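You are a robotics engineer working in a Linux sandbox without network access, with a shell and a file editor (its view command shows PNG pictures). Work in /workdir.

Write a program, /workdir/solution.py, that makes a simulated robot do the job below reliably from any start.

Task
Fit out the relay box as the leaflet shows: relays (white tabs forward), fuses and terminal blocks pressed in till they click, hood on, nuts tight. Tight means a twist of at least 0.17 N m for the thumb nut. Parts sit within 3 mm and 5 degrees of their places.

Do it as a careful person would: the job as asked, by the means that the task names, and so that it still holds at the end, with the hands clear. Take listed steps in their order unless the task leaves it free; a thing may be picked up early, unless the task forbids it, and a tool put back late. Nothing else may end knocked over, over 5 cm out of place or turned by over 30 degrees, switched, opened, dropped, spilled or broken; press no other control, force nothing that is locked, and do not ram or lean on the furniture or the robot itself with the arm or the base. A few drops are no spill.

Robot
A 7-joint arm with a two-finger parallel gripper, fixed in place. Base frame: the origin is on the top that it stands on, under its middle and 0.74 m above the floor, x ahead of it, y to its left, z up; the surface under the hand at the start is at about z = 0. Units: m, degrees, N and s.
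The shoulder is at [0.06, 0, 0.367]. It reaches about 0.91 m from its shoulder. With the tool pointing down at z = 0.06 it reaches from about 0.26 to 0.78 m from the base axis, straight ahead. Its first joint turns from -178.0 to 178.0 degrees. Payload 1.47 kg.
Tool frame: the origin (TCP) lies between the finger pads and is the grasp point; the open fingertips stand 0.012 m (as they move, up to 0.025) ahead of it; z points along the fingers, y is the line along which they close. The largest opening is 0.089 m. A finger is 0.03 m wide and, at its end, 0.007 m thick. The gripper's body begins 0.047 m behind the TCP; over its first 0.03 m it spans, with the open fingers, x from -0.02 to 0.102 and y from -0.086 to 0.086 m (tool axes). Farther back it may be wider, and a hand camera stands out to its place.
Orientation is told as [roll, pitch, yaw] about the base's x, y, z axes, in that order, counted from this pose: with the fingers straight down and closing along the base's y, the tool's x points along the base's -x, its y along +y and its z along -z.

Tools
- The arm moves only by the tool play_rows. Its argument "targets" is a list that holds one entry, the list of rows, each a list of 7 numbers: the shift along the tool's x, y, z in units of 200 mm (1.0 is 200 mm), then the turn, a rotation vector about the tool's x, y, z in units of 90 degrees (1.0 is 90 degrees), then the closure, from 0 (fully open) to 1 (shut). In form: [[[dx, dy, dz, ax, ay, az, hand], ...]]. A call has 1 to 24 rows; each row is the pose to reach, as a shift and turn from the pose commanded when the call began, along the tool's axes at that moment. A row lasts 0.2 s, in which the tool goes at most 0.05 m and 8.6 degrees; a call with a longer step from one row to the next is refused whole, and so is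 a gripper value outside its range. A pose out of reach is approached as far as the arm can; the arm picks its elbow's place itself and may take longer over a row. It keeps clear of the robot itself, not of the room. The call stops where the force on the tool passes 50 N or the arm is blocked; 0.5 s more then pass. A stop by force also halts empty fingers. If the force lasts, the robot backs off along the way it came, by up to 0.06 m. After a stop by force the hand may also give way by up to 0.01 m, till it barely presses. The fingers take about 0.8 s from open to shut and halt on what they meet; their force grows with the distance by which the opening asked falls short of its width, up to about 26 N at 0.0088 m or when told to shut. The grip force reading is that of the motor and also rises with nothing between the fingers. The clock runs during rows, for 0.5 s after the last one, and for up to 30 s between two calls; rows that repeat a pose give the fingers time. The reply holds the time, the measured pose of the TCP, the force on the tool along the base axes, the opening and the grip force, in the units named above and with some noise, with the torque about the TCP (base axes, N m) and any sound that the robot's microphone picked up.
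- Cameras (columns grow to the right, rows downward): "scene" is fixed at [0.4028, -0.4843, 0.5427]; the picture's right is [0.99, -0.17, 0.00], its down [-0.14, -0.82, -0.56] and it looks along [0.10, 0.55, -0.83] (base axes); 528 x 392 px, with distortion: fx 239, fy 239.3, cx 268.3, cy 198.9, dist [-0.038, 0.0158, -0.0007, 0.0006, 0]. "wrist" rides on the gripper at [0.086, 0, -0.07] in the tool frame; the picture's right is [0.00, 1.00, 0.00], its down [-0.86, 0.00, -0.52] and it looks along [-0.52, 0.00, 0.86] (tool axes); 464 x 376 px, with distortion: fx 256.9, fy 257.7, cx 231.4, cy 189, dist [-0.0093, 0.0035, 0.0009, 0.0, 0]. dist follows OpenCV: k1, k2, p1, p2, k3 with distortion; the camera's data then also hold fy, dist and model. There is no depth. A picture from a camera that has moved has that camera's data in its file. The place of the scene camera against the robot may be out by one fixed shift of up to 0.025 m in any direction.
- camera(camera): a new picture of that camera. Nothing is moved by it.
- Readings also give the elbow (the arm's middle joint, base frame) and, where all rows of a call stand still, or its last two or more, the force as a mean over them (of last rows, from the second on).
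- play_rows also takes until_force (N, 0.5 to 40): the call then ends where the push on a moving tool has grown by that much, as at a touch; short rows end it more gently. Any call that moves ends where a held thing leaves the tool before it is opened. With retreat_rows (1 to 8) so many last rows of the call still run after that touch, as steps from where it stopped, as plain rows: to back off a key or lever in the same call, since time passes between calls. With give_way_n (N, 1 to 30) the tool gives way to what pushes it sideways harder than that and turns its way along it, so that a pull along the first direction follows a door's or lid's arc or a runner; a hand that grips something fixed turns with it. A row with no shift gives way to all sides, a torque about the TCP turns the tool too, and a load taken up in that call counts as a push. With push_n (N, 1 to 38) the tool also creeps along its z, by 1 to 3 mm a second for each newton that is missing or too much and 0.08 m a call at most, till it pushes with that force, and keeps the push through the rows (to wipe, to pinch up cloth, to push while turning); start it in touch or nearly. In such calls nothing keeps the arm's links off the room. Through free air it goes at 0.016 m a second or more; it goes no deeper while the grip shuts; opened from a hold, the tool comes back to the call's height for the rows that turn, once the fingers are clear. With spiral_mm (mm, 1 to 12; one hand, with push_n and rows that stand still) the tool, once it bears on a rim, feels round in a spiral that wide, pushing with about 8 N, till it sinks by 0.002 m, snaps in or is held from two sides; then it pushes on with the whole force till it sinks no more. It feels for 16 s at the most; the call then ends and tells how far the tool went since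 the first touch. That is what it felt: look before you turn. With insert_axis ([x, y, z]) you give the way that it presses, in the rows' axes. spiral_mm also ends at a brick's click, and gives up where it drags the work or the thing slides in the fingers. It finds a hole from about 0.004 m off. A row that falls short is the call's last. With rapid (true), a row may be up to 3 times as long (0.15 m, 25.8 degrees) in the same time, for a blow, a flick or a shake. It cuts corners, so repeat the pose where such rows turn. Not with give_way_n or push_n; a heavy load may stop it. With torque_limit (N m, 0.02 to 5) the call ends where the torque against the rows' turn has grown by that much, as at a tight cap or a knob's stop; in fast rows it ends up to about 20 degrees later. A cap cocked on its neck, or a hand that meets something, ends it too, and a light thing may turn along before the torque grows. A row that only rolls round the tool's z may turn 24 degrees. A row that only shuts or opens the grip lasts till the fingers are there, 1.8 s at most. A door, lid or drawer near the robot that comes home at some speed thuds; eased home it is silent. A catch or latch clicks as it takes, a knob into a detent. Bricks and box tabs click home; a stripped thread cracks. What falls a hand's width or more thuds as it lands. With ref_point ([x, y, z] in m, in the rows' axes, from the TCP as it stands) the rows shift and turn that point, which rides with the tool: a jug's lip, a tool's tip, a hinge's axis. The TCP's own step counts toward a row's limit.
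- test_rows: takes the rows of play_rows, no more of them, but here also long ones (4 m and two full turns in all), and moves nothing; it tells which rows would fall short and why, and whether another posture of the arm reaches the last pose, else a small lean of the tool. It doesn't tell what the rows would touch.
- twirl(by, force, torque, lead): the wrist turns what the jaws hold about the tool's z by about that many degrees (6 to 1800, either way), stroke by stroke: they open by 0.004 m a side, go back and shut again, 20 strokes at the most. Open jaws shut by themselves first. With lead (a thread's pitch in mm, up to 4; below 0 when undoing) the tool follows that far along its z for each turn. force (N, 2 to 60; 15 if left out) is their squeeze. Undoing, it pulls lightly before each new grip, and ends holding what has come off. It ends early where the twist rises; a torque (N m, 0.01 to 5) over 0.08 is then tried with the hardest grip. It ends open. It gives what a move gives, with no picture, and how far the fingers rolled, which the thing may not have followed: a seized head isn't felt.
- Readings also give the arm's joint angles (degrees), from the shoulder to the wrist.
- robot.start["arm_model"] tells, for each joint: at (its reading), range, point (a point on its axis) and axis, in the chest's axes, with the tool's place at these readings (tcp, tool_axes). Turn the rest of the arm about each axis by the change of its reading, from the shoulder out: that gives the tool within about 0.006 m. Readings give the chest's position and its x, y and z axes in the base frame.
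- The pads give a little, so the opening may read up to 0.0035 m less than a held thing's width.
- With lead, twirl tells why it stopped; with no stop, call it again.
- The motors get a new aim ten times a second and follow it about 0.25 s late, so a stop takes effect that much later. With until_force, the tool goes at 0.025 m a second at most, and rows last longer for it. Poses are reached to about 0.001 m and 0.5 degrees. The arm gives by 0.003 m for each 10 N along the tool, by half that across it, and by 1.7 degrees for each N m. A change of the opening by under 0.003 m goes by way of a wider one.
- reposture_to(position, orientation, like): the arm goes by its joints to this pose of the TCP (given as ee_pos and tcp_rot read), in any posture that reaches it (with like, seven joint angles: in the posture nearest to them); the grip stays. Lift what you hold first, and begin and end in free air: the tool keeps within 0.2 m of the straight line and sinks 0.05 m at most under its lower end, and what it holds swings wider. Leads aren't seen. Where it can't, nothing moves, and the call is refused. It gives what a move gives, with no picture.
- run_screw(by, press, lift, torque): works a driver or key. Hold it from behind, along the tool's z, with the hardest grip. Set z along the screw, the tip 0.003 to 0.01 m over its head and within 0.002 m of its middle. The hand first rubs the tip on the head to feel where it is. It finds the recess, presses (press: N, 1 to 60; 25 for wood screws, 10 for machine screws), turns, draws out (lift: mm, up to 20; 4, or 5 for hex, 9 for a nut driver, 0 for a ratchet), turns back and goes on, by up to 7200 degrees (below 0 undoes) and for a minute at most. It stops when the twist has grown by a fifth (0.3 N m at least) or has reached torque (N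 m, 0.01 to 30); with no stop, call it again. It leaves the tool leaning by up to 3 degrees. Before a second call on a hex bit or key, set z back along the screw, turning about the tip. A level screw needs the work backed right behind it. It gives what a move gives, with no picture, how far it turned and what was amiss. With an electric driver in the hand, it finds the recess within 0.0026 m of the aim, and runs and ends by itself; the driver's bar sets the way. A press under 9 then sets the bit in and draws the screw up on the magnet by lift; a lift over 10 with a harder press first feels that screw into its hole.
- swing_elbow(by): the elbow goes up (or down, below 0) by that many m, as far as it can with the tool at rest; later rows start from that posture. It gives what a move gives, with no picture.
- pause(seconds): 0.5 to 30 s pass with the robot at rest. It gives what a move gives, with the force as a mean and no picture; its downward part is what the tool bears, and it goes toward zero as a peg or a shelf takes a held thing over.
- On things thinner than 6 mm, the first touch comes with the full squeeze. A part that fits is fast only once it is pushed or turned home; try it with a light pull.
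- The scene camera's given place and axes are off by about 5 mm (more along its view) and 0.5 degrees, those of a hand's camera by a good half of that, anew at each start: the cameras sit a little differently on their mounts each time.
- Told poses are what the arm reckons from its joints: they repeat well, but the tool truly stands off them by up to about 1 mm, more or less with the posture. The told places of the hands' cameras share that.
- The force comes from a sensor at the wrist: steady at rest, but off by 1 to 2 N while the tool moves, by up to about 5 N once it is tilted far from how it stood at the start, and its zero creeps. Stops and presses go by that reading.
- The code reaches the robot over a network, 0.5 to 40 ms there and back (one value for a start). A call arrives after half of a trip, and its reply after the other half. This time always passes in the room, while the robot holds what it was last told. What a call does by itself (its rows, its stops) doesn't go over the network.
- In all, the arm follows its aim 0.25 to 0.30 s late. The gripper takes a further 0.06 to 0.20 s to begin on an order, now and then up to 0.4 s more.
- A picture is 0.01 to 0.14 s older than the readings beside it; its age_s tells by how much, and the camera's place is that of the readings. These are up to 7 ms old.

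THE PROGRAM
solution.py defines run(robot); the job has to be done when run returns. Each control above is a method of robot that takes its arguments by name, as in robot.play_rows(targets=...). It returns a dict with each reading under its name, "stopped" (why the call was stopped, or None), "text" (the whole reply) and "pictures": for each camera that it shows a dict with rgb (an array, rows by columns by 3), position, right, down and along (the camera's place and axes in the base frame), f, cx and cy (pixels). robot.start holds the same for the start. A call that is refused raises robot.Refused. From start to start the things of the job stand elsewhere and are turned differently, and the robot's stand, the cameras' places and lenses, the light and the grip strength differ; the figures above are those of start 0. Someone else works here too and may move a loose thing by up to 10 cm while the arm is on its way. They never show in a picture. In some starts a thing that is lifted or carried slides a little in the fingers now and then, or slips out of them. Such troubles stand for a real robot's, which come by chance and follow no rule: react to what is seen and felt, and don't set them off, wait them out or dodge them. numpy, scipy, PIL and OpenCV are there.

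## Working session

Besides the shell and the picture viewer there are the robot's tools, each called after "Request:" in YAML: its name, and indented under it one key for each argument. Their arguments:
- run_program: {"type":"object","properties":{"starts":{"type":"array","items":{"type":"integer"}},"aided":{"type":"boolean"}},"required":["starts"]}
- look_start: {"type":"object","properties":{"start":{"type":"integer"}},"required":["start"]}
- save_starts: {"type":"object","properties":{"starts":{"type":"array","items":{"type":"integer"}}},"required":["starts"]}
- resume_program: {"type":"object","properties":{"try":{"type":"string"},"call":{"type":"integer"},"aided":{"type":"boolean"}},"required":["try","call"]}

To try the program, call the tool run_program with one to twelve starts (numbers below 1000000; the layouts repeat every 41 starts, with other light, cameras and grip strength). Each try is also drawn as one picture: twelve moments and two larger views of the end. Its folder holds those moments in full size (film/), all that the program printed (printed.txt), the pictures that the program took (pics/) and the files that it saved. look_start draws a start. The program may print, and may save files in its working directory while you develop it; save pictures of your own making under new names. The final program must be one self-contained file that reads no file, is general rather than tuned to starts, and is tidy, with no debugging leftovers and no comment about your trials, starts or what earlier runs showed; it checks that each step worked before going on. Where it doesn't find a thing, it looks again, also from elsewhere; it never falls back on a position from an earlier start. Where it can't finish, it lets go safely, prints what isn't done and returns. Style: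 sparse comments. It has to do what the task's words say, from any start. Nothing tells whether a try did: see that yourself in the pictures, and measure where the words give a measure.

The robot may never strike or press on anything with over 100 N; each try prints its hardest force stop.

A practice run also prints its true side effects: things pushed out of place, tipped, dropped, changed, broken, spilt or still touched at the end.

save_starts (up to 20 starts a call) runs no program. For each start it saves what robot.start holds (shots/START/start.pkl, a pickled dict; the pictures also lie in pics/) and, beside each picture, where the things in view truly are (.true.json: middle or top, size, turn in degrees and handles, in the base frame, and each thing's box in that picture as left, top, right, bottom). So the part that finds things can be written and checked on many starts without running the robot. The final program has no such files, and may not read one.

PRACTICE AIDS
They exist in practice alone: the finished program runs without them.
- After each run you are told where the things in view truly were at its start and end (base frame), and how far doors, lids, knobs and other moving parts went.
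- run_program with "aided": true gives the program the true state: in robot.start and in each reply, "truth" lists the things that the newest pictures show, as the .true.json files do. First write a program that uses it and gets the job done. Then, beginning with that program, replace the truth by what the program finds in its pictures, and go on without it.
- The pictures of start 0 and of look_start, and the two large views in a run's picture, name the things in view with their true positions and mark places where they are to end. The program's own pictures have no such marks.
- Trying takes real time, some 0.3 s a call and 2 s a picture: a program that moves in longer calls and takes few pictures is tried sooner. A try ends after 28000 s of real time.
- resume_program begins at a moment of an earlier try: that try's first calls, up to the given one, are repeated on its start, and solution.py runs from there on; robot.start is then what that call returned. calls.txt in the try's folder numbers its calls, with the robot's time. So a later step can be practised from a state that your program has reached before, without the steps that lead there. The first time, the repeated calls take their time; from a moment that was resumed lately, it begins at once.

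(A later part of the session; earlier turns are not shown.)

```bash
cd /workdir && cat src/0*.py src/10_geom.py src/20_arm.py
```

```text
"""Fits out the relay box: relays, fuses, terminal blocks, hood, thumb nuts.

Poses are 4x4 matrices in the base frame, in metres; shapes are given in mm.
"""
from itertools import permutations, product

import cv2
import numpy as np
from scipy.spatial import ConvexHull
from scipy.spatial.transform import Rotation

MM = 1e-3
UP = np.array([0.0, 0.0, 1.0])
DOWN = np.diag([-1.0, 1.0, -1.0, 1.0])
CORNERS = np.array(list(product((-1, 1), repeat=3)), float)


class Trouble(Exception):
    """A step did not work; the caller may try another way."""


# ---------------------------------------------------------------- geometry

def turn(axis, degrees):
    a = np.radians(degrees)
    i, j = {"x": (1, 2), "y": (2, 0), "z": (0, 1)}[axis]
    T = np.tile(np.eye(4), np.shape(a) + (1, 1))
    T[..., i, i] = T[..., j, j] = np.cos(a)
    T[..., j, i] = np.sin(a)
    T[..., i, j] = -np.sin(a)
    return T


def shift(*xyz):
    xyz = np.asarray(xyz[0] if len(xyz) == 1 else xyz, float)
    T = np.tile(np.eye(4), xyz.shape[:-1] + (1, 1))
    T[..., :3, 3] = xyz
    return T


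def nudge(step):
    """The pose for a shift (first three) and a rotation vector (last three)."""
    T = shift(step[..., :3])
    T[..., :3, :3] = Rotation.from_rotvec(step[..., 3:]).as_matrix()
    return T


def offset(A, B):
    """The inverse of nudge, for the pose B as seen from A."""
    D = inv(A) @ B
    return np.concatenate([D[..., :3, 3], Rotation.from_matrix(D[..., :3, :3]).as_rotvec()], -1)


def moved(T, step):
    """Shifts a pose and turns it about its origin, both along the outer axes."""
    out = nudge(step) @ T
    out[..., :3, 3] = T[..., :3, 3] + step[..., :3]
    return out


def motion(A, B):
    """The step that takes A to B by `moved`."""
    rotation = Rotation.from_matrix(B[..., :3, :3] @ A[..., :3, :3].swapaxes(-1, -2))
    return np.concatenate([(B - A)[..., :3, 3], rotation.as_rotvec()], -1)


def inv(T):
    return np.linalg.inv(T)


def apply(T, points):
    return np.asarray(points) @ T[:3, :3].T + T[:3, 3]


def norm(v):
    return np.linalg.norm(v, axis=-1)


def unit(v):
    return v / (norm(v)[..., None] + 1e-12)


def apart(A, B):
    """Distance and angle (degrees) between poses."""
    cos = ((A[..., :3, :3] * B[..., :3, :3]).sum((-1, -2)) - 1) / 2
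    return norm(A[..., :3, 3] - B[..., :3, 3]), np.degrees(np.arccos(np.clip(cos, -1, 1)))


def lean(T):
    return np.degrees(np.arccos(np.clip(T[..., 2, 2], -1, 1)))


def heading(v):
    return np.degrees(np.arctan2(v[..., 1], v[..., 0]))


def level(T, z):
    return shift(T[0, 3], T[1, 3], z) @ turn("z", heading(T[:3, 0]))


def between(A, B, count):
    return A @ nudge(np.linspace(0, 1, count + 1)[1:, None] * offset(A, B))


def about(point, T):
    return shift(point) @ T @ shift(-np.asarray(point))


class Boxes:
    """Oriented boxes: poses T and half sizes."""

    def __init__(self, T, half):
        self.T, self.half = T, half

    @staticmethod
    def of(*spans):
        s = np.array(spans, float).reshape(-1, 3, 2) * MM
        return Boxes(shift(s.mean(2)), np.abs(s[..., 1] - s[..., 0]) / 2)

    def __add__(self, other):
        return Boxes(np.concatenate([self.T, other.T]), np.concatenate([self.half, other.half]))

    def __getitem__(self, index):
        return Boxes(self.T[index], self.half[index])

    def at(self, T):
        return Boxes(T @ self.T, self.half)

    def grown(self, margin):
        return Boxes(self.T, self.half + margin)

    def corners(self):
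        local = CORNERS * self.half[:, None]
        return local @ self.T[:, :3, :3].transpose(0, 2, 1) + self.T[:, None, :3, 3]

    def local(self, points):
        R = self.T[:, :3, :3]
        flat = np.reshape(points, (-1, 3)) @ R.transpose(1, 0, 2).reshape(3, -1)
        return flat.reshape(np.shape(points)[:-1] + (len(R), 3)) - np.einsum("mi,mij->mj", self.T[:, :3, 3], R)

    def distance(self, points):
        return norm(np.maximum(np.abs(self.local(points)) - self.half, 0))

    def hide(self, eye, points):
        """Whether a box lies between the eye and each point."""
        a, b = self.local(eye), self.local(points)
        d = np.where(np.abs(b - a) < 1e-9, 1e-9, b - a)
        t0, t1 = (-self.half - a) / d, (self.half - a) / d
        enter, leave = np.minimum(t0, t1).max(-1), np.maximum(t0, t1).min(-1)
        return ((enter < leave) & (enter < 1) & (leave > 0)).any(-1)

    def gap(self, poses, others, cap=0.01):
        """Least separation (below 0: overlap) from the others, for each pose of these boxes."""
        poses = np.reshape(poses, (-1, 4, 4))
        if len(poses) > 400:
            return np.concatenate([self.gap(poses[i:i + 400], others, cap) for i in range(0, len(poses), 400)])
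        result = np.full(len(poses), float(cap))
        if not len(poses):
            return result
        T = poses[:, None] @ self.T
        k, n, m = np.nonzero(others.distance(T[..., :3, 3]) - norm(self.half)[:, None] < cap)
        A, B, a, b = T[k, n], others.T[m], self.half[n], others.half[m]
        R = A[:, :3, :3].transpose(0, 2, 1) @ B[:, :3, :3]
        t = np.einsum("pi,pij->pj", B[:, :3, 3] - A[:, :3, 3], A[:, :3, :3])
        Q = np.abs(R)
        sep = np.maximum((np.abs(t) - a - np.einsum("pij,pj->pi", Q, b)).max(1),
                         (np.abs(np.einsum("pi,pij->pj", t, R)) - b - np.einsum("pij,pi->pj", Q, a)).max(1))
        for i, j in product(range(3), repeat=2):
            i1, i2, j1, j2 = (i + 1) % 3, (i + 2) % 3, (j + 1) % 3, (j + 2) % 3
            s = (np.abs(t[:, i2] * R[:, i1, j] - t[:, i1] * R[:, i2, j])
                 - a[:, i1] * Q[:, i2, j] - a[:, i2] * Q[:, i1, j] - b[:, j1] * Q[:, i, j2] - b[:, j2] * Q[:, i, j1])
            length = np.sqrt(np.maximum(1 - R[:, i, j] ** 2, 1e-12))
            sep = np.where(length > 0.02, np.maximum(sep, s / length), sep)
        np.minimum.at(result, k, sep)
        return result


# ---------------------------------------------------------------- the robot

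WIDEST = 0.0887
STAND = Boxes.of((-175, 140, -130, 220, 68, 102), (-115, 115, -50, 50, 0, 70), (-50, 50, -115, 115, 0, 70),
                 (-90, 90, -90, 90, 0, 70), (-130, -60, 138, 208, 100, 1400))
COLUMN = Boxes.of((5, 115, -55, 55, 100, 300), (-5, 125, -65, 65, 100, 115), (-15, 135, -75, 75, 300, 420))
BODY = (Boxes.of((-23, 23, -58, 58, -80, -47), (-31, 31, -57, 57, -120, -80), (-40, 40, -58, 55, -200, -120),
                 (-64, -30, -19, 19, -129, -88), (30, 85, -7, 7, -135, -95))
        + Boxes.of((-16, 16, -17, 17, -32, 1)).at(shift(0.086, 0, -0.07) @ turn("y", -31)))


def fingertip(width):
    """How far the fingertips stand ahead of the TCP at this opening."""
    return np.sqrt(0.055 ** 2 - (width / 2 - 0.009) ** 2) - 0.030


def fingers(width, inner=None):
    """Both fingers (pads first), swept from the opening `inner` to `width`."""
    a, b, z = (width if inner is None else inner) / 2 / MM, width / 2 / MM, fingertip(width) / MM
    return Boxes.of(*[(-x, x, s * a, s * (b + thick), z - back, z - front)
                      for x, thick, front, back in ((15.5, 6.6, 0, 9), (15.5, 9.5, 9, 44), (10.5, 14, 9, 24),
                                                    (10.5, 15.5, 24, 44), (18, 21, 42, 56), (18, 38, 54, 66),
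                                                    (12, 54, 62, 92))
                      for s in (-1, 1)])


def hand(width, inner=None):
    """The hand with the margins that it needs."""
    f = fingers(width, inner)
    return f[:8].grown(0.6 * MM) + f[8:].grown(2 * MM) + BODY.grown(4 * MM)


class Chain:
    """Kinematics of the arm, whose axes run z, y, z, y, z, y, z when it stands straight up."""

    def __init__(self, model, chest):
        points, axes = np.array(model["point"]), unit(np.array(model["axis"]))
        tool = shift(model["tcp"])
        tool[:3, :3] = np.array(model["tool_axes"]).T
        for i in range(6, -1, -1):
            back = about(points[i], nudge(np.r_[0, 0, 0, -axes[i] * np.radians(model["at"][i])]))
            points[i + 1:] = apply(back, points[i + 1:])
            tool = back @ tool
        tool[:3, :3] = np.round(tool[:3, :3])
        self.points, self.tool = points + chest, shift(chest) @ tool
        self.range = np.array(model["range"])

    def links(self, q):
        T, out = np.eye(4), []
        for i, axis in enumerate("zyzyzyz"):
            T = T @ about(self.points[i], turn(axis, q[..., i]))
            out.append(T)
        return out

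    def pose(self, q):
        return self.links(q)[6] @ self.tool

    def gap(self, q, obstacles):
        """Clearance of the forearm and wrist from the obstacles, and of the hand from the upper arm."""
        L, P = self.links(q), self.points
        at = lambda i, p: L[i][..., :3, :3] @ p + L[i][..., :3, 3]
        side = np.array([0, 0.04, 0])
        balls = [(at(3, P[3]), 0.095), (at(5, P[5] + side), 0.055), (at(5, P[5] - side), 0.055),
                 (at(5, P[6]), 0.048), (at(5, P[6] - 0.06 * UP), 0.05), (at(5, P[6] - 0.11 * UP), 0.05)]
        balls += [(at(3, P[4] - d * UP), 0.058) for d in (0.07, 0.14, 0.21, 0.28)]
        gap = np.min([obstacles.distance(c).min(-1) - r for c, r in balls], 0)
        for p, r in (((0.097, 0, -0.088), 0.025), ((0, 0, -0.1), 0.06), ((0, 0, -0.01), 0.04)):
            c = at(6, apply(self.tool, p))
            for u in (0.3, 0.6, 0.9):
                gap = np.minimum(gap, norm(c - at(2, P[1] + u * (P[3] - P[1]))) - r - 0.065)
            for d in (0.08, 0.16, 0.24):
                gap = np.minimum(gap, norm(c - at(3, P[4] - d * UP)) - r - 0.055)
        return gap

    def postures(self, poses):
        """All elbow-out solutions over a grid of the last joint, and what each costs."""
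        S, E, W, F = self.points[[1, 3, 5, 6]]
        q7 = np.tile(np.arange(-170, 171, 4.0), 2)
        flip = np.arange(len(q7)) >= len(q7) / 2
        L6 = (poses @ inv(self.tool))[:, None] @ about(F, turn("z", -q7))
        d = L6[..., :3, :3] @ W + L6[..., :3, 3] - S
        a, b = E - S, W - E
        cos = (norm(d) ** 2 - a @ a - b @ b) / (2 * norm(a) * norm(b))
        straight = np.degrees(np.arctan2(a[0], a[2]) - np.arctan2(b[0], b[2]))
        q4 = straight + np.degrees(np.arccos(np.clip(cos, -1, 1)))
        back = turn("y", -q4)[..., :3, :3]
        v = back @ a + b
        y6 = L6[..., :3, 1]
        sin = -(d * y6).sum(-1) / v[..., 0]
        q5 = np.degrees(np.arcsin(np.clip(sin, -1, 1)))
        q5 = np.where(flip, (360 - q5) % 360 - 180, q5)
        R5 = turn("z", q5)[..., :3, :3]

        def frame(u, w):
            u, n = unit(u), unit(np.cross(u, w))
            return np.stack([u, n, np.cross(u, n)], -1)
        R4 = frame(d, y6) @ frame(v, R5[..., 1]).swapaxes(-1, -2)
        R6, R3 = (R4 @ R5).swapaxes(-1, -2) @ L6[..., :3, :3], R4 @ back
        q6 = np.degrees(np.arctan2(R6[..., 0, 2], R6[..., 2, 2]))
        s = np.where(R3[..., 2, 0] > 0, -1, 1)
        q1 = heading(s[..., None] * R3[..., 2])
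        q3 = np.degrees(np.arctan2(s * R3[..., 2, 1], -s * R3[..., 2, 0]))
        q = np.stack([q1, s * lean(R3), q3, q4, q5, q6, q7 + 0 * q1], -1)
        room = np.minimum(q - self.range[:, 0], self.range[:, 1] - q)
        elbow = (R3 @ a) * [1, 1, 0]
        aside = np.abs(np.cross(unit(d * [1, 1, 0]), elbow)[..., 2])
        cost = ((aside / 0.12) ** 2 + (np.maximum(20 - room, 0) ** 2).sum(-1) / 150 + (q5 / 130) ** 2
                + (np.maximum(straight + 25 - q4, 0) / 10) ** 2 + (np.maximum(np.abs(q6) - 105, 0) / 15) ** 2
                + np.maximum(0.1 - (R3 @ a)[..., 2], 0) * 20)
        good = (np.abs(sin) <= 1) & (q4 > straight + 7) & (cos > -1) & (room.min(-1) > 1.5)
        return q, np.where(good, cost, np.inf)

    def solve(self, poses, near=None, pull=1.0):
        """The best posture for each pose, and its cost (inf where there is none)."""
        poses = np.reshape(poses, (-1, 4, 4))
        best, costs = np.zeros((len(poses), 7)), np.zeros(len(poses))
        for i in range(0, len(poses), 200):
            q, cost = self.postures(poses[i:i + 200])
            if near is not None:
                way = np.abs(q - near)
                cost = cost + pull * (way.max(-1) / 120 + way.sum(-1) / 400)
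            pick = np.arange(len(q)), cost.argmin(1)
            best[i:i + 200], costs[i:i + 200] = q[pick], cost[pick]
        return best, costs


class Arm:
    """Motion. Keeps the commanded pose, since rows count from it."""

    def __init__(self, robot):
        self.robot = robot
        self.chain = Chain(robot.start["arm_model"], np.array(robot.start["chest position"]))
        self.read(robot.start)
        self.aim = self.pose.copy()
        self.closure = float(np.clip(1 - self.width / WIDEST, 0, 1))
        self.load = Boxes.of()

    def read(self, reply):
        self.reply = reply
        self.pose = shift(reply["ee_pos"])
        self.pose[:3, :3] = Rotation.from_euler("xyz", reply["tcp_rot"], degrees=True).as_matrix() @ DOWN[:3, :3]
        self.joints = np.array(reply["joint angles"], float)
        self.width = reply["gripper_width"]
        self.stopped = reply["stopped"]
        self.heard = str(reply.get("heard") or "")

    def call(self, name, **arguments):
        try:
            self.read(getattr(self.robot, name)(**arguments))
        except self.robot.Refused as refusal:
            raise Trouble(f"{name} was refused: {refusal}") from None

    def rows(self, poses):
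        steps = offset(self.aim, np.array(poses)) / np.repeat([0.2, np.pi / 2], 3)
        return [[[*map(float, step), self.closure] for step in steps]]

    def play(self, poses, **options):
        start = self.aim
        self.call("play_rows", targets=self.rows(poses), **options)
        way, angle = apart(self.pose, poses[-1])
        if self.stopped and "row's line" in self.stopped:
            line = np.concatenate([start[None], between(start, poses[-1], 400)])
            self.aim = line[np.argmin(apart(line, self.pose)[0] + 1e-4 * apart(line, self.pose)[1])]
        elif self.stopped or "push_n" in options or "give_way_n" in options or way > 0.004 or angle > 2:
            self.aim = self.pose.copy()
        else:
            self.aim = poses[-1].copy()

    def line(self, goal, step=0.03, settle=0, **options):
        """Goes straight; tells whether it arrived."""
        way, angle = apart(self.aim, goal)
        poses = [*between(self.aim, goal, int(max(way / step, angle / 7.5)) + 1)] + [goal] * settle
        for i in range(0, len(poses), 24):
            self.play(poses[i:i + 24], **options)
            if self.stopped:
                return False
        way, angle = apart(self.pose, goal)
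        return way < 0.003 and angle < 2

    def grip(self, width):
        closure = float(np.clip(1 - width / WIDEST, 0, 1))
        if closure != self.closure:
            self.closure = closure
            self.play([self.aim])

    def reaches(self, poses):
        reply = self.robot.test_rows(targets=self.rows(poses))
        return "would fall short" not in reply["text"]

    def outline(self):
        return hand(self.width) + self.load

    def route(self, goal, posture, obstacles):
        """Legs (pose, posture or None for a straight one) that keep clear of the obstacles."""
        chain, shape = self.chain, self.outline()
        ends = shape.gap([self.aim, goal], obstacles, 0.02)
        need = min(0.015, ends.min() - 0.002)
        arm_need = min(0.01, chain.gap(np.array([self.joints, posture]), obstacles).min() - 0.005)

        def sweeps(q0, q1):
            q = np.linspace(q0, q1, int(np.abs(q1 - q0).max() / 3) + 3)
            T = chain.pose(q)
            p, a, b = T[:, :3, 3], T[0, :3, 3], T[-1, :3, 3]
            foot = a + np.clip((p - a) @ (b - a) / (norm(b - a) ** 2 + 1e-9), 0, 1)[:, None] * (b - a)
            return (norm(p - foot).max() < 0.17 and p[:, 2].min() > min(a[2], b[2]) - 0.035
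                    and shape.gap(T, obstacles, 0.02).min() > need and chain.gap(q, obstacles).min() > arm_need)

        way, angle = apart(self.aim, goal)
        if angle < 40 and way < 0.25 and np.abs(posture - self.joints).max() < 45:
            if shape.gap(between(self.aim, goal, 12), obstacles, 0.02).min() > need:
                yield [(goal, None)]
        for height in (0, 0.13, 0.17, 0.22, 0.28, 0.35):
            a, b = (shift(0, 0, max(height - T[2, 3], 0)) @ T for T in (self.aim, goal))
            (qa,), (cost_a,) = chain.solve(a, self.joints, 20)
            (qb,), (cost_b,) = chain.solve(b, posture, 20)
            first = [(a, None)] if height > self.aim[2, 3] else []
            last = [(goal, None)] if height > goal[2, 3] else []
            qa, qb = qa if first else self.joints, qb if last else posture
            if (first and cost_a > 25) or (last and cost_b > 25):
                continue
            lifts = np.concatenate([between(self.aim, a, 6), between(goal, b, 6)])
            if shape.gap(lifts, obstacles, 0.02).min() <= need:
                continue
            if sweeps(qa, qb):
                yield first + [(b, qb)] + last
            elif height > 0.15:
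                for share, bend in product((0.5, 0.2, 0.8), ((0, 125), (15, 110))):
                    q = qa + share * (qb - qa)
                    q[:6] = heading((a + share * (b - a))[:3, 3] - chain.points[0]), bend[0], 0, bend[1], 0, 55
                    if sweeps(qa, q) and sweeps(q, qb):
                        yield first + [(chain.pose(q), q), (b, qb)] + last
                        break

    def travel(self, goal, posture, obstacles):
        """Goes through free air to a pose."""
        for attempt in range(3):
            routes = self.route(goal, posture, obstacles)
            legs = next(routes, None)
            if attempt and legs and len(legs) == 1 and legs[0][1] is None:
                legs = next(routes, None)
            if legs is None:
                break
            for pose, q in legs:
                if q is None:
                    arrived = self.line(pose, 0.04, settle=1)
                else:
                    rpy = Rotation.from_matrix((pose @ DOWN)[:3, :3]).as_euler("xyz", degrees=True)
                    self.call("reposture_to", position=pose[:3, 3].tolist(), orientation=rpy.tolist(), like=q.tolist())
                    arrived = not self.stopped and apart(self.pose, pose)[0] < 0.004
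                    self.aim = (pose if arrived else self.pose).copy()
                if self.stopped:
                    raise Trouble(self.stopped)
                if not arrived:
                    break
            else:
                return
        raise Trouble("no clear way")

cat: 'src/0*.py': No such file or directory
```

```bash
cd /workdir && cat src/30_shapes.py src/40_vision.py
```

```text
# ---------------------------------------------------------------- the things

def slab(x, y, a, b):
    return np.array([x, y]) + np.array([[-a, -b], [a, -b], [a, b], [-a, b]]) / 2


def ring(x, y, radius, count):
    a = np.arange(count) * 2 * np.pi / count
    return np.c_[x + radius * np.cos(a), y + radius * np.sin(a)]


def outlines(prisms):
    """The edges of upright prisms (outline, bottom, top, which): two ends, two normals, whether only an outline.

    t, b and s choose the top, bottom and side edges; capitals count only where they are an outline.
    """
    for outline, z0, z1, which in prisms:
        low, high = (np.c_[outline, np.full(len(outline), z)] for z in (z0, z1))
        side = unit(np.cross(np.roll(low, -1, 0) - low, UP))
        for i in range(len(low)):
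            for key, *edge in (("t", high[i - 1], high[i], side[i - 1], UP), ("b", low[i - 1], low[i], side[i - 1], -UP),
                               ("s", low[i], high[i], side[i - 1], side[i])):
                if key in which.lower():
                    yield *edge, key not in which


class Shape:
    """Points along edges, and the boxes that make up the solid."""

    def __init__(self, edges, solid, step=2.5):
        self.solid, rows = solid, []
        for a, b, m, n, outline in edges:
            count = max(1, int(norm(b - a) / step))
            rows += [[*(a + u / (count + 1) * (b - a)) * MM, *unit(b - a), *m, *n, outline] for u in range(1, count + 1)]
        self.points, self.tangents, self.left, self.right, outline = np.split(np.array(rows), [3, 6, 9, 12], 1)
        self.outline = outline[:, 0] > 0

    def visible(self, eyes):
        """Indices of eye and point, for each point that an eye sees."""
        d = unit(eyes[:, None] - self.points)
        a, b = (d * self.left).sum(-1), (d * self.right).sum(-1)
        least = np.minimum(a, b)
        k, i = np.nonzero(np.where(self.outline, a * b < 0, (np.maximum(a, b) > 0) & ((least < 0) | (least > 0.12))))
        free = ~self.solid.hide(eyes[k], self.points[i] + d[k, i] * MM)
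        return k[free], i[free]


def spans(prisms):
    return Boxes.of(*[(o[:, 0].min(), o[:, 0].max(), o[:, 1].min(), o[:, 1].max(), z0, z1) for o, z0, z1, _ in prisms])


# Outlines of the open fingers, as the wrist camera sees them.
FINGERTIPS = Shape([(np.array(a) * [1, side, 1], np.array(b) * [1, side, 1], -UP, -UP, False) for side in (-1, 1)
                    for a, b in (((9, 44.35, 10.4), (-9, 44.35, 10.4)), ((-14.2, 44.35, 6), (-14.2, 44.35, -22)),
                                 ((15.4, 51.8, 6), (15.4, 51.8, -8)), ((14.3, 46.8, 11), (14.3, 50.2, 11)))], Boxes.of(), 1)

# The fixture, in the frame of the box: x to the right, y to the back, z up from the table.
BOARD_TOP, BASE_TOP, NEST_TOP, SOCKET_TOP, STUD_TOP = 8, 27, 17, 37, 85
BOARD = (0, -20, 800, 320)
SOCKET_X = (-54, -18, 18, 54)
RELAY_Y, FUSE_Y, HEADER_Y = 43, -3, -53
HEADER_X = {6: -75, 3: -22, 5: 29, 4: 80}
STUDS = ((-87, 17), (87, 17))
NESTS = {"relay": [(165 + 50 * k, 55, 19, 26) for k in range(4)],
         "fuse": [(165 + 50 * k, -20, 12, 30) for k in range(4)],
         **{ways: [(135 + 60 * k, -110, 8 + 5.08 * ways, 16)] for k, ways in enumerate((3, 5, 4, 6))}}
SOCKETS = ([(slab(x, RELAY_Y, 17.8, 29.7), BASE_TOP, SOCKET_TOP, "TSB") for x in SOCKET_X]
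           + [(slab(x, FUSE_Y, 13.7, 27.6), BASE_TOP, SOCKET_TOP, "TSB") for x in SOCKET_X]
           + [(slab(x, HEADER_Y, 5.6 + 5.08 * ways, 13.8), BASE_TOP, SOCKET_TOP, "TSB") for ways, x in HEADER_X.items()])
PRISMS = ([(slab(0, 0, 219.5, 149.5), BOARD_TOP, BASE_TOP, "t")] + SOCKETS
          + [(slab(*nest), BOARD_TOP, NEST_TOP, "t") for row in NESTS.values() for nest in row]
          + [(ring(*stud, r, 12), z0, z1, "S") for stud in STUDS for r, z0, z1 in ((4.5, BASE_TOP, 73), (2.4, 73, STUD_TOP))])
FIXTURE = Shape(outlines(PRISMS), spans(PRISMS), 3)
LEAFLET = shift(0, 0.155, 0) @ turn("x", 63)
SURROUNDS = (Boxes.of((-2000, 2000, -2000, 2000, -100, 0), (-400, 400, -180, 140, 0, BOARD_TOP),
                      *[(a * 94, a * 118.5, b * 59, b * 83.5, BOARD_TOP, NEST_TOP) for a in (-1, 1) for b in (-1, 1)],
                      (-720, -430, 0, 300, 0, 150), (435, 565, -155, -25, 0, 80), (540, 900, -400, -100, 0, 80), (-2000, 2000, 362, 500, 0, 1500))
             + Boxes.of((-260, 260, -4, 305, -25, 8)).at(LEAFLET))
LABEL = Boxes.of((-68, 68, -168, -142, 0, BOARD_TOP))


PAINTS = ("body", "metal", "tab")


class Kind:
    """A sort of part, z up, with its origin in the middle of its body. Pieces are prisms and their paints."""

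    def __init__(self, name, size, pieces, solid=None):
        self.name, self.half = name, np.array(size) * MM / 2
        prisms = [piece[:4] for piece in pieces if piece[4] in ("body", "metal", "clear")]
        self.shape = Shape(outlines(piece[:4] for piece in pieces), spans(prisms) if solid is None else solid, 2)
        self.corners = np.array([(*p, z) for outline, *heights, _ in prisms for p in outline for z in heights]) * MM
        self.rests = ConvexHull(self.corners).equations
        spots = [(*spot, paint) for *prism, paint in pieces if paint in PAINTS for spot in faces(*prism[:3])]
        self.skin = Shape([(p - n / 100, p + n / 100, n, n, False) for p, n, _, _ in spots], self.shape.solid)
        self.area = np.array([area for _, _, area, _ in spots])
        self.paint = np.array([PAINTS.index(paint) for *_, paint in spots])


def faces(outline, z0, z1):
    """Spots (point, normal, area) on the faces of a prism."""
    step = np.clip(np.sort([*np.ptp(outline, axis=0), z1 - z0])[1] / 3, 2.2, 4.5)

    def shares(length):
        count = max(1, round(length / step))
        return (np.arange(count) + 0.5) / count
    sides = unit(np.cross(np.c_[outline - np.roll(outline, 1, 0), 0 * outline[:, 0]], UP))
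    for a, b, n in zip(np.roll(outline, 1, 0), outline, sides):
        grid = list(product(shares(norm(b - a)), shares(z1 - z0)))
        for u, v in grid:
            yield np.r_[a + u * (b - a), z0 + v * (z1 - z0)], n, norm(b - a) * (z1 - z0) / len(grid)
    size = np.ptp(outline, axis=0)
    grid = outline.min(0) + size * np.array(list(product(*map(shares, size))))
    for p in grid:
        if (((p - outline) * sides[:, :2]).sum(1) < 0).all():
            yield np.r_[p, z1], UP, size.prod() / len(grid)
            yield np.r_[p, z0], -UP, size.prod() / len(grid)


def block(ways):
    length, screws = 2 + 5.08 * ways, 5.08 * (np.arange(ways) - (ways - 1) / 2)
    return Kind(ways, (length, 13, 17),
                [(slab(0, 0, length, 13), -8.5, 8.5, "tsb", "body"), (slab(0, 0, length - 4, 6), -16.5, -8.5, "Sb", "body")]
                + [(slab(x, 0, 3, 13.1), -3.7, 1.3, "tsb", None) for x in screws]
                + [(ring(x, 0, 2.6, 4), 8.5, 8.6, "t", None) for x in screws])


RELAY = Kind("relay", (16, 28, 28), [(slab(0, 0, 16, 28), -14, 14, "tsb", "body"), (slab(0, -8, 7, 6), 14, 14.4, "t", "tab"),
                                     (slab(0, -7, 4, 2), -22, -14, "SB", "metal"), (slab(0, 7, 9, 2), -22, -14, "SB", "metal")])
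FUSE = Kind("fuse", (10, 26, 22), [(slab(0, 0, 10, 26), -11, 9, "sb", "body"), (slab(0, 0, 12, 28), 9, 11, "tSB", "body")]
            + [(slab(0, y, 2, 6.5), -19, -11, "SB", "metal") for y in (-7.2, 7.2)])
BLOCKS = [block(ways) for ways in HEADER_X]
NUT = Kind("nut", (24.4, 24.4, 10), [(ring(0, 0, 12.2, 32), -5, 5, "tbS", "body"), (ring(0, 0, 7, 16), -9, -5, "bS", "body"),
                                     (ring(0, 0, 2.8, 8), -9, 5, "tb", None)],
           Boxes.of(*[(-11.3, 11.3, -4.7, 4.7, -5, 5)] * 4, *[(-5.3, 5.3, -5.3, 5.3, -9, 0)] * 2).at(turn("z", np.arange(6) * 45)))
HOOD = Kind("hood", (48, 11, 22), [(slab(0, 0, 48, 11), -11, 11, "tsb", "body"), (slab(0, 0, 208, 102), -60, -11, "tS", "clear")])
KINDS = {"hood": [HOOD], "blue": [RELAY], "orange": [RELAY], "green": BLOCKS, "red": [FUSE], "yellow": [FUSE],
         "purple": [FUSE], "black": [NUT], "white": [FUSE]}


# ---------------------------------------------------------------- pictures

def told_pose(picture):
    T = shift(picture["position"])
    T[:3, :3] = Rotation.from_matrix(np.array([picture[k] for k in ("right", "down", "along")]).T).as_matrix()
    return T


class View:
    """A picture with its camera's pose T; `free` marks the pixels that the hand leaves free."""

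    def __init__(self, picture, tool=None, camera=None, width=WIDEST):
        self.image = picture["rgb"].astype(np.float32)
        self.focal = np.array([picture["f"], picture.get("fy", picture["f"])])
        self.centre = np.array([picture["cx"], picture["cy"]])
        self.dist = np.array(picture.get("dist", np.zeros(5)), float)
        self.tool, self.T = tool, told_pose(picture) if tool is None else tool @ camera
        r, g, b = np.log(cv2.GaussianBlur(self.image, (0, 0), 0.7) + 6).transpose(2, 0, 1)
        self.tints = np.dstack([(r + g + b) / 3, g - r, b - g])
        self.free = np.zeros(self.image.shape[:2], np.uint8)
        self.free[3:-3, 3:-3] = 1
        if tool is not None:
            self.free[-24:] = 0
            self.paint(self.free, fingers(width).at(tool), 0)

    @property
    def eye(self):
        return self.T[:3, 3]

    def project(self, points):
        local = (points - self.eye) @ self.T[:3, :3]
        z = np.maximum(local[..., 2], 1e-3)
        x, y, k = local[..., 0] / z, local[..., 1] / z, self.dist
        r = np.minimum(x * x + y * y, 3)
        g = 1 + r * (k[0] + r * (k[1] + r * k[4]))
        uv = np.stack([x * g + 2 * k[2] * x * y + k[3] * r, y * g + 2 * k[3] * x * y + k[2] * r], -1)
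        return np.where(local[..., 2:] > 1e-3, np.clip(uv * self.focal + self.centre, -3000, 3000), -3000)

    def rays(self, uv):
        K = np.array([[self.focal[0], 0, self.centre[0]], [0, self.focal[1], self.centre[1]], [0, 0, 1]])
        xy = cv2.undistortPoints(np.array(uv, float).reshape(-1, 1, 2), K, self.dist).reshape(-1, 2)
        return unit(np.c_[xy, np.ones(len(xy))] @ self.T[:3, :3].T)

    def paint(self, mask, boxes, value):
        for corners in boxes.corners():
            local = (corners - self.eye) @ self.T[:3, :3]
            front, back = local[local[:, 2] > 0.01], local[local[:, 2] <= 0.01][:, None]
            if len(front):
                cuts = front + (back - front) * ((front[:, 2] - 0.01) / (front[:, 2] - back[..., 2]))[..., None]
                local = np.concatenate([front, cuts.reshape(-1, 3)])
                uv = local[:, :2] / local[:, 2:] * self.focal + self.centre
                cv2.fillConvexPoly(mask, cv2.convexHull((uv * 4).astype(np.int32)), value, shift=2)
        return mask

    def covered(self, boxes):
        return self.paint(np.zeros_like(self.free), boxes, 1) > 0

    def seen(self, shape, poses):
        """The shape's points in view: index of pose and of point, place in space and in the picture."""
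        R, t = poses[:, :3, :3], poses[:, :3, 3]
        k, i = shape.visible(np.einsum("ki,kij->kj", self.eye - t, R))
        X = np.einsum("nij,nj->ni", R[k], shape.points[i]) + t[k]
        uv = self.project(X)
        keep = (sample(self.free, uv, cv2.INTER_NEAREST) > 0) | (shape is FINGERTIPS)
        return k[keep], i[keep], X[keep], uv[keep]

    def edges(self, shape, poses, reach):
        """Seeks the shape's edges within `reach` pixels, for each pose.

        Gives the pose's index, the point, its miss in pixels, the gradient of that and the edge's strength.
        """
        k, i, X, uv = self.seen(shape, poses)
        along = unit(self.project(X + np.einsum("nij,nj->ni", poses[k, :3, :3], shape.tangents[i]) * 1e-4) - uv)
        across = along[:, ::-1] * [-1, 1]
        steps = np.arange(-reach - 1, reach + 1.01, 0.5)
        line = uv[:, None] + steps[:, None] * across[:, None]
        profile = sum(sample(self.image, line + s * along[:, None], cv2.INTER_CUBIC) for s in (-0.7, 0.7)) / 2
        slope, steps = norm(profile[:, 2:] - profile[:, :-2]), steps[1:-1]
        peak = (slope[:, 1:-1] >= slope[:, 2:]) & (slope[:, 1:-1] > slope[:, :-2])
        merit = peak * np.sqrt(slope[:, 1:-1]) * np.exp(-(steps[1:-1] / reach) ** 2)
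        j, n = merit.argmax(1) + 1, np.arange(len(k))
        a, b, c = slope[n, j - 1], slope[n, j], slope[n, j + 1]
        miss = steps[j] + 0.5 * np.clip(0.5 * (a - c) / np.minimum(a - 2 * b + c, -1e-6), -1, 1)
        local = (X - self.eye) @ self.T[:3, :3]
        g = across * self.focal / local[:, 2:]
        g = np.c_[g, -(g * local[:, :2]).sum(1) / local[:, 2]] @ self.T[:3, :3].T
        return k, X, miss, g, peak.any(1) * np.clip((b - 3) / 12, 0, 1)


def sample(image, uv, how=cv2.INTER_LINEAR):
    flat = np.reshape(uv, (-1, 2))
    grid = np.zeros((len(flat) // 1024 + 1, 1024, 2), np.float32)
    grid.reshape(-1, 2)[:len(flat)] = flat
    values = cv2.remap(image, grid, None, how).reshape(-1, *image.shape[2:])
    return values[:len(flat)].reshape(np.shape(uv)[:-1] + image.shape[2:])


def twist(T, X, g):
    """Turns gradients by the points X into gradients by a step of their pose T."""
    return np.concatenate([g, np.cross(X - T[..., :3, 3], g)], -1)


def trust(miss, strength, reach):
    return strength / (1 + (miss / (0.2 * reach)) ** 2)


def fit(views, shape, poses, reaches, slack, anchor=None):
    """Moves each pose onto the edges in the views.

    `slack` (six numbers) says how far a pose may stray: in each step, or from the anchor if there is one.
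    """
    poses = np.reshape(poses, (-1, 4, 4))
    stiff = np.diag(1 / np.square(slack))
    for reach in reaches:
        found = [view.edges(shape, poses, reach) for view in views]
        k, X, miss, g, strength = (np.concatenate(column) for column in zip(*found))
        J, step = twist(poses[k], X, g), np.zeros((len(poses), 6))
        pull = 0 if anchor is None else motion(poses, anchor) @ stiff
        member = (k == np.arange(len(poses))[:, None]).astype(float)
        for scale in (2, 1):
            w = trust(miss - (J * step[k]).sum(1), strength, reach * scale) / (0.4 * reach) ** 2
            H = (member @ (w[:, None, None] * J[:, :, None] * J[:, None]).reshape(-1, 36)).reshape(-1, 6, 6)
            step = np.linalg.solve(H + stiff, (member @ ((w * miss)[:, None] * J) + pull)[..., None])[..., 0]
        poses = moved(poses, step)
    return poses


def support(views, shape, poses):
    """The share of the shape's edges that the views bear out, for each pose."""
    poses = np.reshape(poses, (-1, 4, 4))
    k, _, miss, _, strength = (np.concatenate(c) for c in zip(*[v.edges(shape, poses, 2) for v in views]))
    return np.bincount(k, strength * np.exp(-(miss / 0.8) ** 2), len(poses)) / (np.bincount(k, None, len(poses)) + 5)


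def camera_by_fingers(view):
    """The wrist camera's pose in the tool frame, from where it sees the open fingers."""
    starts = view.tool @ shift(4 * MM * np.array(list(product((-1, 0, 1), repeat=3))))
    tools = fit([view], FINGERTIPS, starts, (7, 6, 4, 3, 2, 1.5), (0.003, 0.003, 0.003, 1e-5, 1e-5, 1e-5))
    return inv(tools[support([view], FINGERTIPS, tools).argmax()]) @ view.T


def calibrate(views, box, camera):
    """Fits the pose of the box and the camera's pose on the hand to views from several sides."""
    count, first = len(views), camera
    slack = [0.02, 0.02, 0.001, 0.002, 0.002, 0.1] + [0.001] * 3 + [0.005] * 3 + [0.0004] * 3 * count
    stiff, jitter = np.diag(1 / np.square(slack)), np.zeros((count, 3))
    for reach in (4, 3, 3, 2, 2, 1.5):
        rows = []
        for n, view in enumerate(views):
            tool = shift(jitter[n]) @ view.tool
            view.T = tool @ camera
            for shape, pose in ((FIXTURE, box), (FINGERTIPS, tool)):
                _, X, miss, g, strength = view.edges(shape, pose[None], reach)
                J = np.zeros((len(X), len(slack)))
                J[:, 6:12] = -(twist(view.T, X, g).reshape(-1, 3) @ view.T[:3, :3]).reshape(-1, 6)
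                if shape is FIXTURE:
                    J[:, :6], J[:, 12 + 3 * n:15 + 3 * n] = twist(box, X, g), -g
                rows.append((J, miss, strength if shape is FIXTURE else strength / 10))
        J, miss, strength = (np.concatenate(column) for column in zip(*rows))
        pull = stiff @ np.r_[motion(box, level(box, 0)), offset(camera, first), -jitter.ravel()]
        step = np.zeros(len(slack))
        for scale in (3, 2, 1):
            w = trust(miss - J @ step, strength, reach * scale) / (0.5 * reach) ** 2
            step = np.linalg.solve((J.T * w) @ J + stiff, (J.T * w) @ miss + pull)
        box, camera, jitter = moved(box, step[:6]), camera @ nudge(step[6:12]), jitter + step[12:].reshape(-1, 3)
    for n, view in enumerate(views):
        view.T = shift(jitter[n]) @ view.tool @ camera
    return box, camera


def plan_view(views, maps, frame, half, step, height):
    """The views' maps (0 where they tell nothing), averaged over a level square about a frame."""
    line = np.arange(-half, half + step / 2, step)
    points = apply(frame, np.stack([*np.meshgrid(line, line), np.full((len(line),) * 2, height)], -1))
    layers = np.array([sample(values * view.free, view.project(points)) for view, values in zip(views, maps)])
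    return (layers.sum(0) / ((layers != 0).sum(0) + 0.5)).astype(np.float32), points


def match(views, maps, frame, half, step, height, pattern, yaws):
    """The level pose near a frame at which a pattern (a function of x and y in mm) fits the maps best."""
    plan, _ = plan_view(views, maps, frame, half, step, height)
    middle, best = len(plan) // 2, (-np.inf, None)
    reach = int(pattern.reach * MM / step)
    x, y = np.meshgrid(*[np.arange(-reach, reach + 1) * step / MM] * 2)
    for yaw in yaws:
        c, s = np.cos(np.radians(yaw)), np.sin(np.radians(yaw))
        kernel = pattern(c * x + s * y, c * y - s * x).astype(np.float32)
        score = cv2.filter2D(plan, -1, kernel, borderType=cv2.BORDER_CONSTANT) / np.abs(kernel).sum()
        row, column = np.unravel_index(score.argmax(), score.shape)
        if score.max() > best[0]:
            best = score.max(), frame @ shift((column - middle) * step, (row - middle) * step, 0) @ turn("z", yaw)
    return best


class Pattern:
    """A sum of rectangles (x, y, width, depth, value)."""

    def __init__(self, *rectangles):
        self.rectangles = rectangles
        self.reach = max(np.hypot(abs(x) + a / 2, abs(y) + b / 2) for x, y, a, b, _ in rectangles)

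    def __call__(self, u, v):
        return sum(value * ((np.abs(u - x) < a / 2) & (np.abs(v - y) < b / 2)) for x, y, a, b, value in self.rectangles)


def teal(view):
    light, green, blue = view.tints.transpose(2, 0, 1)
    return (green > 0.12) & (green < 0.55) & (blue > -0.04) & (blue < 0.22) & (light > 3.6)


def find_board(views):
    """The frame of the box, from the teal board that it stands on; the front of the board faces the robot."""
    maps = []
    for view in views:
        light, green, blue = view.tints.transpose(2, 0, 1)
        table = (green < 0) & (blue < -0.1) & (light > 4.3)
        maps.append(teal(view) - table.astype(np.float32))
    outline = Pattern((0, 0, *BOARD[2:], 1.5), (0, 0, BOARD[2] + 80, BOARD[3] + 80, -0.5))
    score, board = match(views, maps, np.eye(4), 1.1, 0.008, BOARD_TOP * MM, outline, np.arange(0, 180, 1.5))
    if inv(board)[1, 3] > 0:
        board = board @ turn("z", 180)
    return score, board @ shift(-BOARD[0] * MM, -BOARD[1] * MM, 0)


def find_box(view, near):
    """The frame of the box, from its dark sockets and green headers."""
    light = np.log(view.image[..., 2] + 6)
    dark = np.clip(cv2.GaussianBlur(light, (0, 0), 12) - light, -0.4, 0.4)
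    sockets = Pattern(*[(*o.mean(0), *np.ptp(o, axis=0), 4) for o, *_ in SOCKETS], (0, 0, 200, 140, -1))
    box = match([view], [dark], near, 0.25, 0.002, 0.033, sockets, np.r_[-12:12.1:1, 168:192.1:1])[1]
    box = fit([view], FIXTURE, box, (4, 3, 3, 2, 2), (0.01, 0.01, 0.003, 1e-4, 1e-4, 0.05))[0]
    return support([view], FIXTURE, box)[0], box


import os
ERO = float(os.environ.get('ERO', 0.5))
HUES = {"red": (183, 22, 0.15), "orange": (230, 24, 0.2), "yellow": (270, 16, 0.2), "green": (325, 28, 0.12),
        "blue": (50, 22, 0.14), "purple": (127, 30, 0.08)}


def ramp(x, a, b):
    return np.clip((x - a) / (b - a), 0, 1)


def evidence(view, colour, grey):
    """For each pixel, from -1 to 1: whether it shows a body of this colour, bare metal, or a white tab."""
    light, a, b = (view.tints - np.float32(grey)).transpose(2, 0, 1)
    chroma = np.hypot(a, b)
    plain = ramp(np.hypot(a, b + 0.015), 0.12, 0.06)
    if colour in HUES:
        hue, spread, least = HUES[colour]
        off = np.abs((np.degrees(np.arctan2(b, a)) - hue + 180) % 360 - 180)
        body = ramp(off, spread + 5, spread - 5) * ramp(chroma, least, least + 0.12)
        body = cv2.morphologyEx(body, cv2.MORPH_CLOSE, np.ones((5, 5)))
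        body = ERO * cv2.erode(body, np.ones((3, 3))) + (1 - ERO) * body
        body = np.maximum(body, 0.4 * ramp(chroma, 0.3, 0.15) * ramp(light, 0.5, 0.6))
    elif colour == "white":
        body = plain * ramp(light, -0.35, -0.05)
    else:
        body = ramp(chroma, 0.11, 0.06) * ramp(light, 0.15, -0.1)
    metal = plain * ramp(light, -0.9, -0.5)
    tab = ramp(chroma, 0.4, 0.12) * ramp(light, -0.5, -0.1)
    return (2 * np.dstack([body, metal, tab]) - 1).astype(np.float32)


def cover(views, maps, kind, poses):
    """How much of a part's surface (mm2) the colours bear out at each pose, and how much of it is in view."""
    gained = total = 0
    for view, values in zip(views, maps):
        k, i, X, uv = view.seen(kind.skin, poses)
        facing = (np.einsum("nij,nj->ni", poses[k, :3, :3], kind.skin.left[i]) * unit(view.eye - X)).sum(1)
        area = kind.area[i] * facing * np.array([1, 1.5, 3])[kind.paint[i]]
        gained += np.bincount(k, area * sample(values, uv)[np.arange(len(k)), kind.paint[i]], len(poses))
        total += np.bincount(k, area, len(poses))
    return gained, total


def posed(rotations):
    return nudge(np.c_[np.zeros((len(rotations), 3)), rotations.as_rotvec()])


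CUBE = posed(Rotation.create_group("O"))
SQUARE = (turn("z", np.arange(0, 90, 15))[:, None] @ CUBE).reshape(-1, 4, 4)
ASKEW = posed(Rotation.random(400, 0))
LOOSE = (0.004, 0.004, 0.004, 0.15, 0.15, 0.15)
RESTING = (0.01, 0.01, 0.0007, 0.004, 0.004, 0.3)


def settled(kind, poses, room):
    """The poses tipped onto the nearest side that the part can rest on, and set down."""
    normals = np.einsum("kij,fj->kfi", poses[:, :3, :3], kind.rests[:, :3])
    side = normals[..., 2].argmin(1)
    down = normals[np.arange(len(poses)), side]
    poses = moved(poses, np.c_[0 * down, unit(np.cross(down, -UP)) * np.arccos(np.minimum(-down[:, 2:], 1))])
    floors = np.where((np.abs(room.local(poses[:, :3, 3])) < room.half)[..., :2].all(-1), room.T[:, 2, 3] + room.half[:, 2], 0)
    poses[:, 2, 3] = floors.max(1) - kind.rests[side, 3]
    return poses


def search(views, maps, kind, centre, floors, others):
    """The pose near a point at which a part explains the views best, with its merit and its quality (up to 1)."""
    random = np.random.default_rng(0)

    def shaken(poses, count, way, angle):
        steps = random.normal(size=(len(poses) * count, 6)) * np.repeat([way * MM, np.radians(angle)], 3)
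        steps[::count] = 0
        return moved(np.repeat(poses, count, 0), steps)

    def climb(poses, place):
        scores = cover(views, maps, kind, poses)[0]
        for keep, count, way, angle in ((100, 4, 4, 5), (60, 6, 3, 7), (36, 8, 2, 6), (20, 10, 1.2, 4)):
            poses = place(shaken(poses[np.argsort(-scores)[:keep]], count, way, angle))
            scores = cover(views, maps, kind, poses)[0].reshape(-1, count)
            poses, scores = poses[np.arange(len(scores)) * count + scores.argmax(1)], scores.max(1)
        return poses

    def rest(poses):
        return settled(kind, poses, floors)

    def judge(loose, resting, reaches):
        poses = np.concatenate([fit(views, kind.shape, loose, reaches, LOOSE),
                                fit(views, kind.shape, resting, reaches, RESTING, resting)])
        gained, total = cover(views, maps, kind, poses)
        edges = support(views, kind.shape, poses)
        doubt = (ramp(kind.shape.solid.gap(poses, floors + others), 1.5 * MM, 8 * MM)
                 + ramp(kind.shape.solid.gap(poses, floors), -1.5 * MM, -8 * MM))
        merit = gained / len(views) / 400 + 2 * edges - doubt + 0.15 * (np.arange(len(poses)) >= len(loose))
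        order = np.argsort(-merit)
        return poses[order], merit[order], ((gained / (total + 50) + edges - doubt) / 2)[order]

    resting = climb(rest(shift(centre) @ (turn("z", np.arange(0, 180, 4)) if kind is HOOD else SQUARE)), rest)
    loose = resting[:1] if kind is HOOD else climb(shift(centre) @ ASKEW, lambda poses: poses)
    poses, merit, quality = judge(loose, resting, (4, 3, 2))
    if kind is not HOOD:
        flipped = np.concatenate([poses[0] @ CUBE, poses[1:5]])
        poses, merit, quality = judge(flipped, rest(flipped), (4, 3, 2))
    poses = np.concatenate([shaken(poses[:1], 8, 0.8, 4), shaken(poses[1:4], 2, 0.8, 4)])
    poses, merit, quality = judge(poses, rest(poses), (3, 2, 1.5, 1.5))
    return poses[0], merit[0], quality[0]
```

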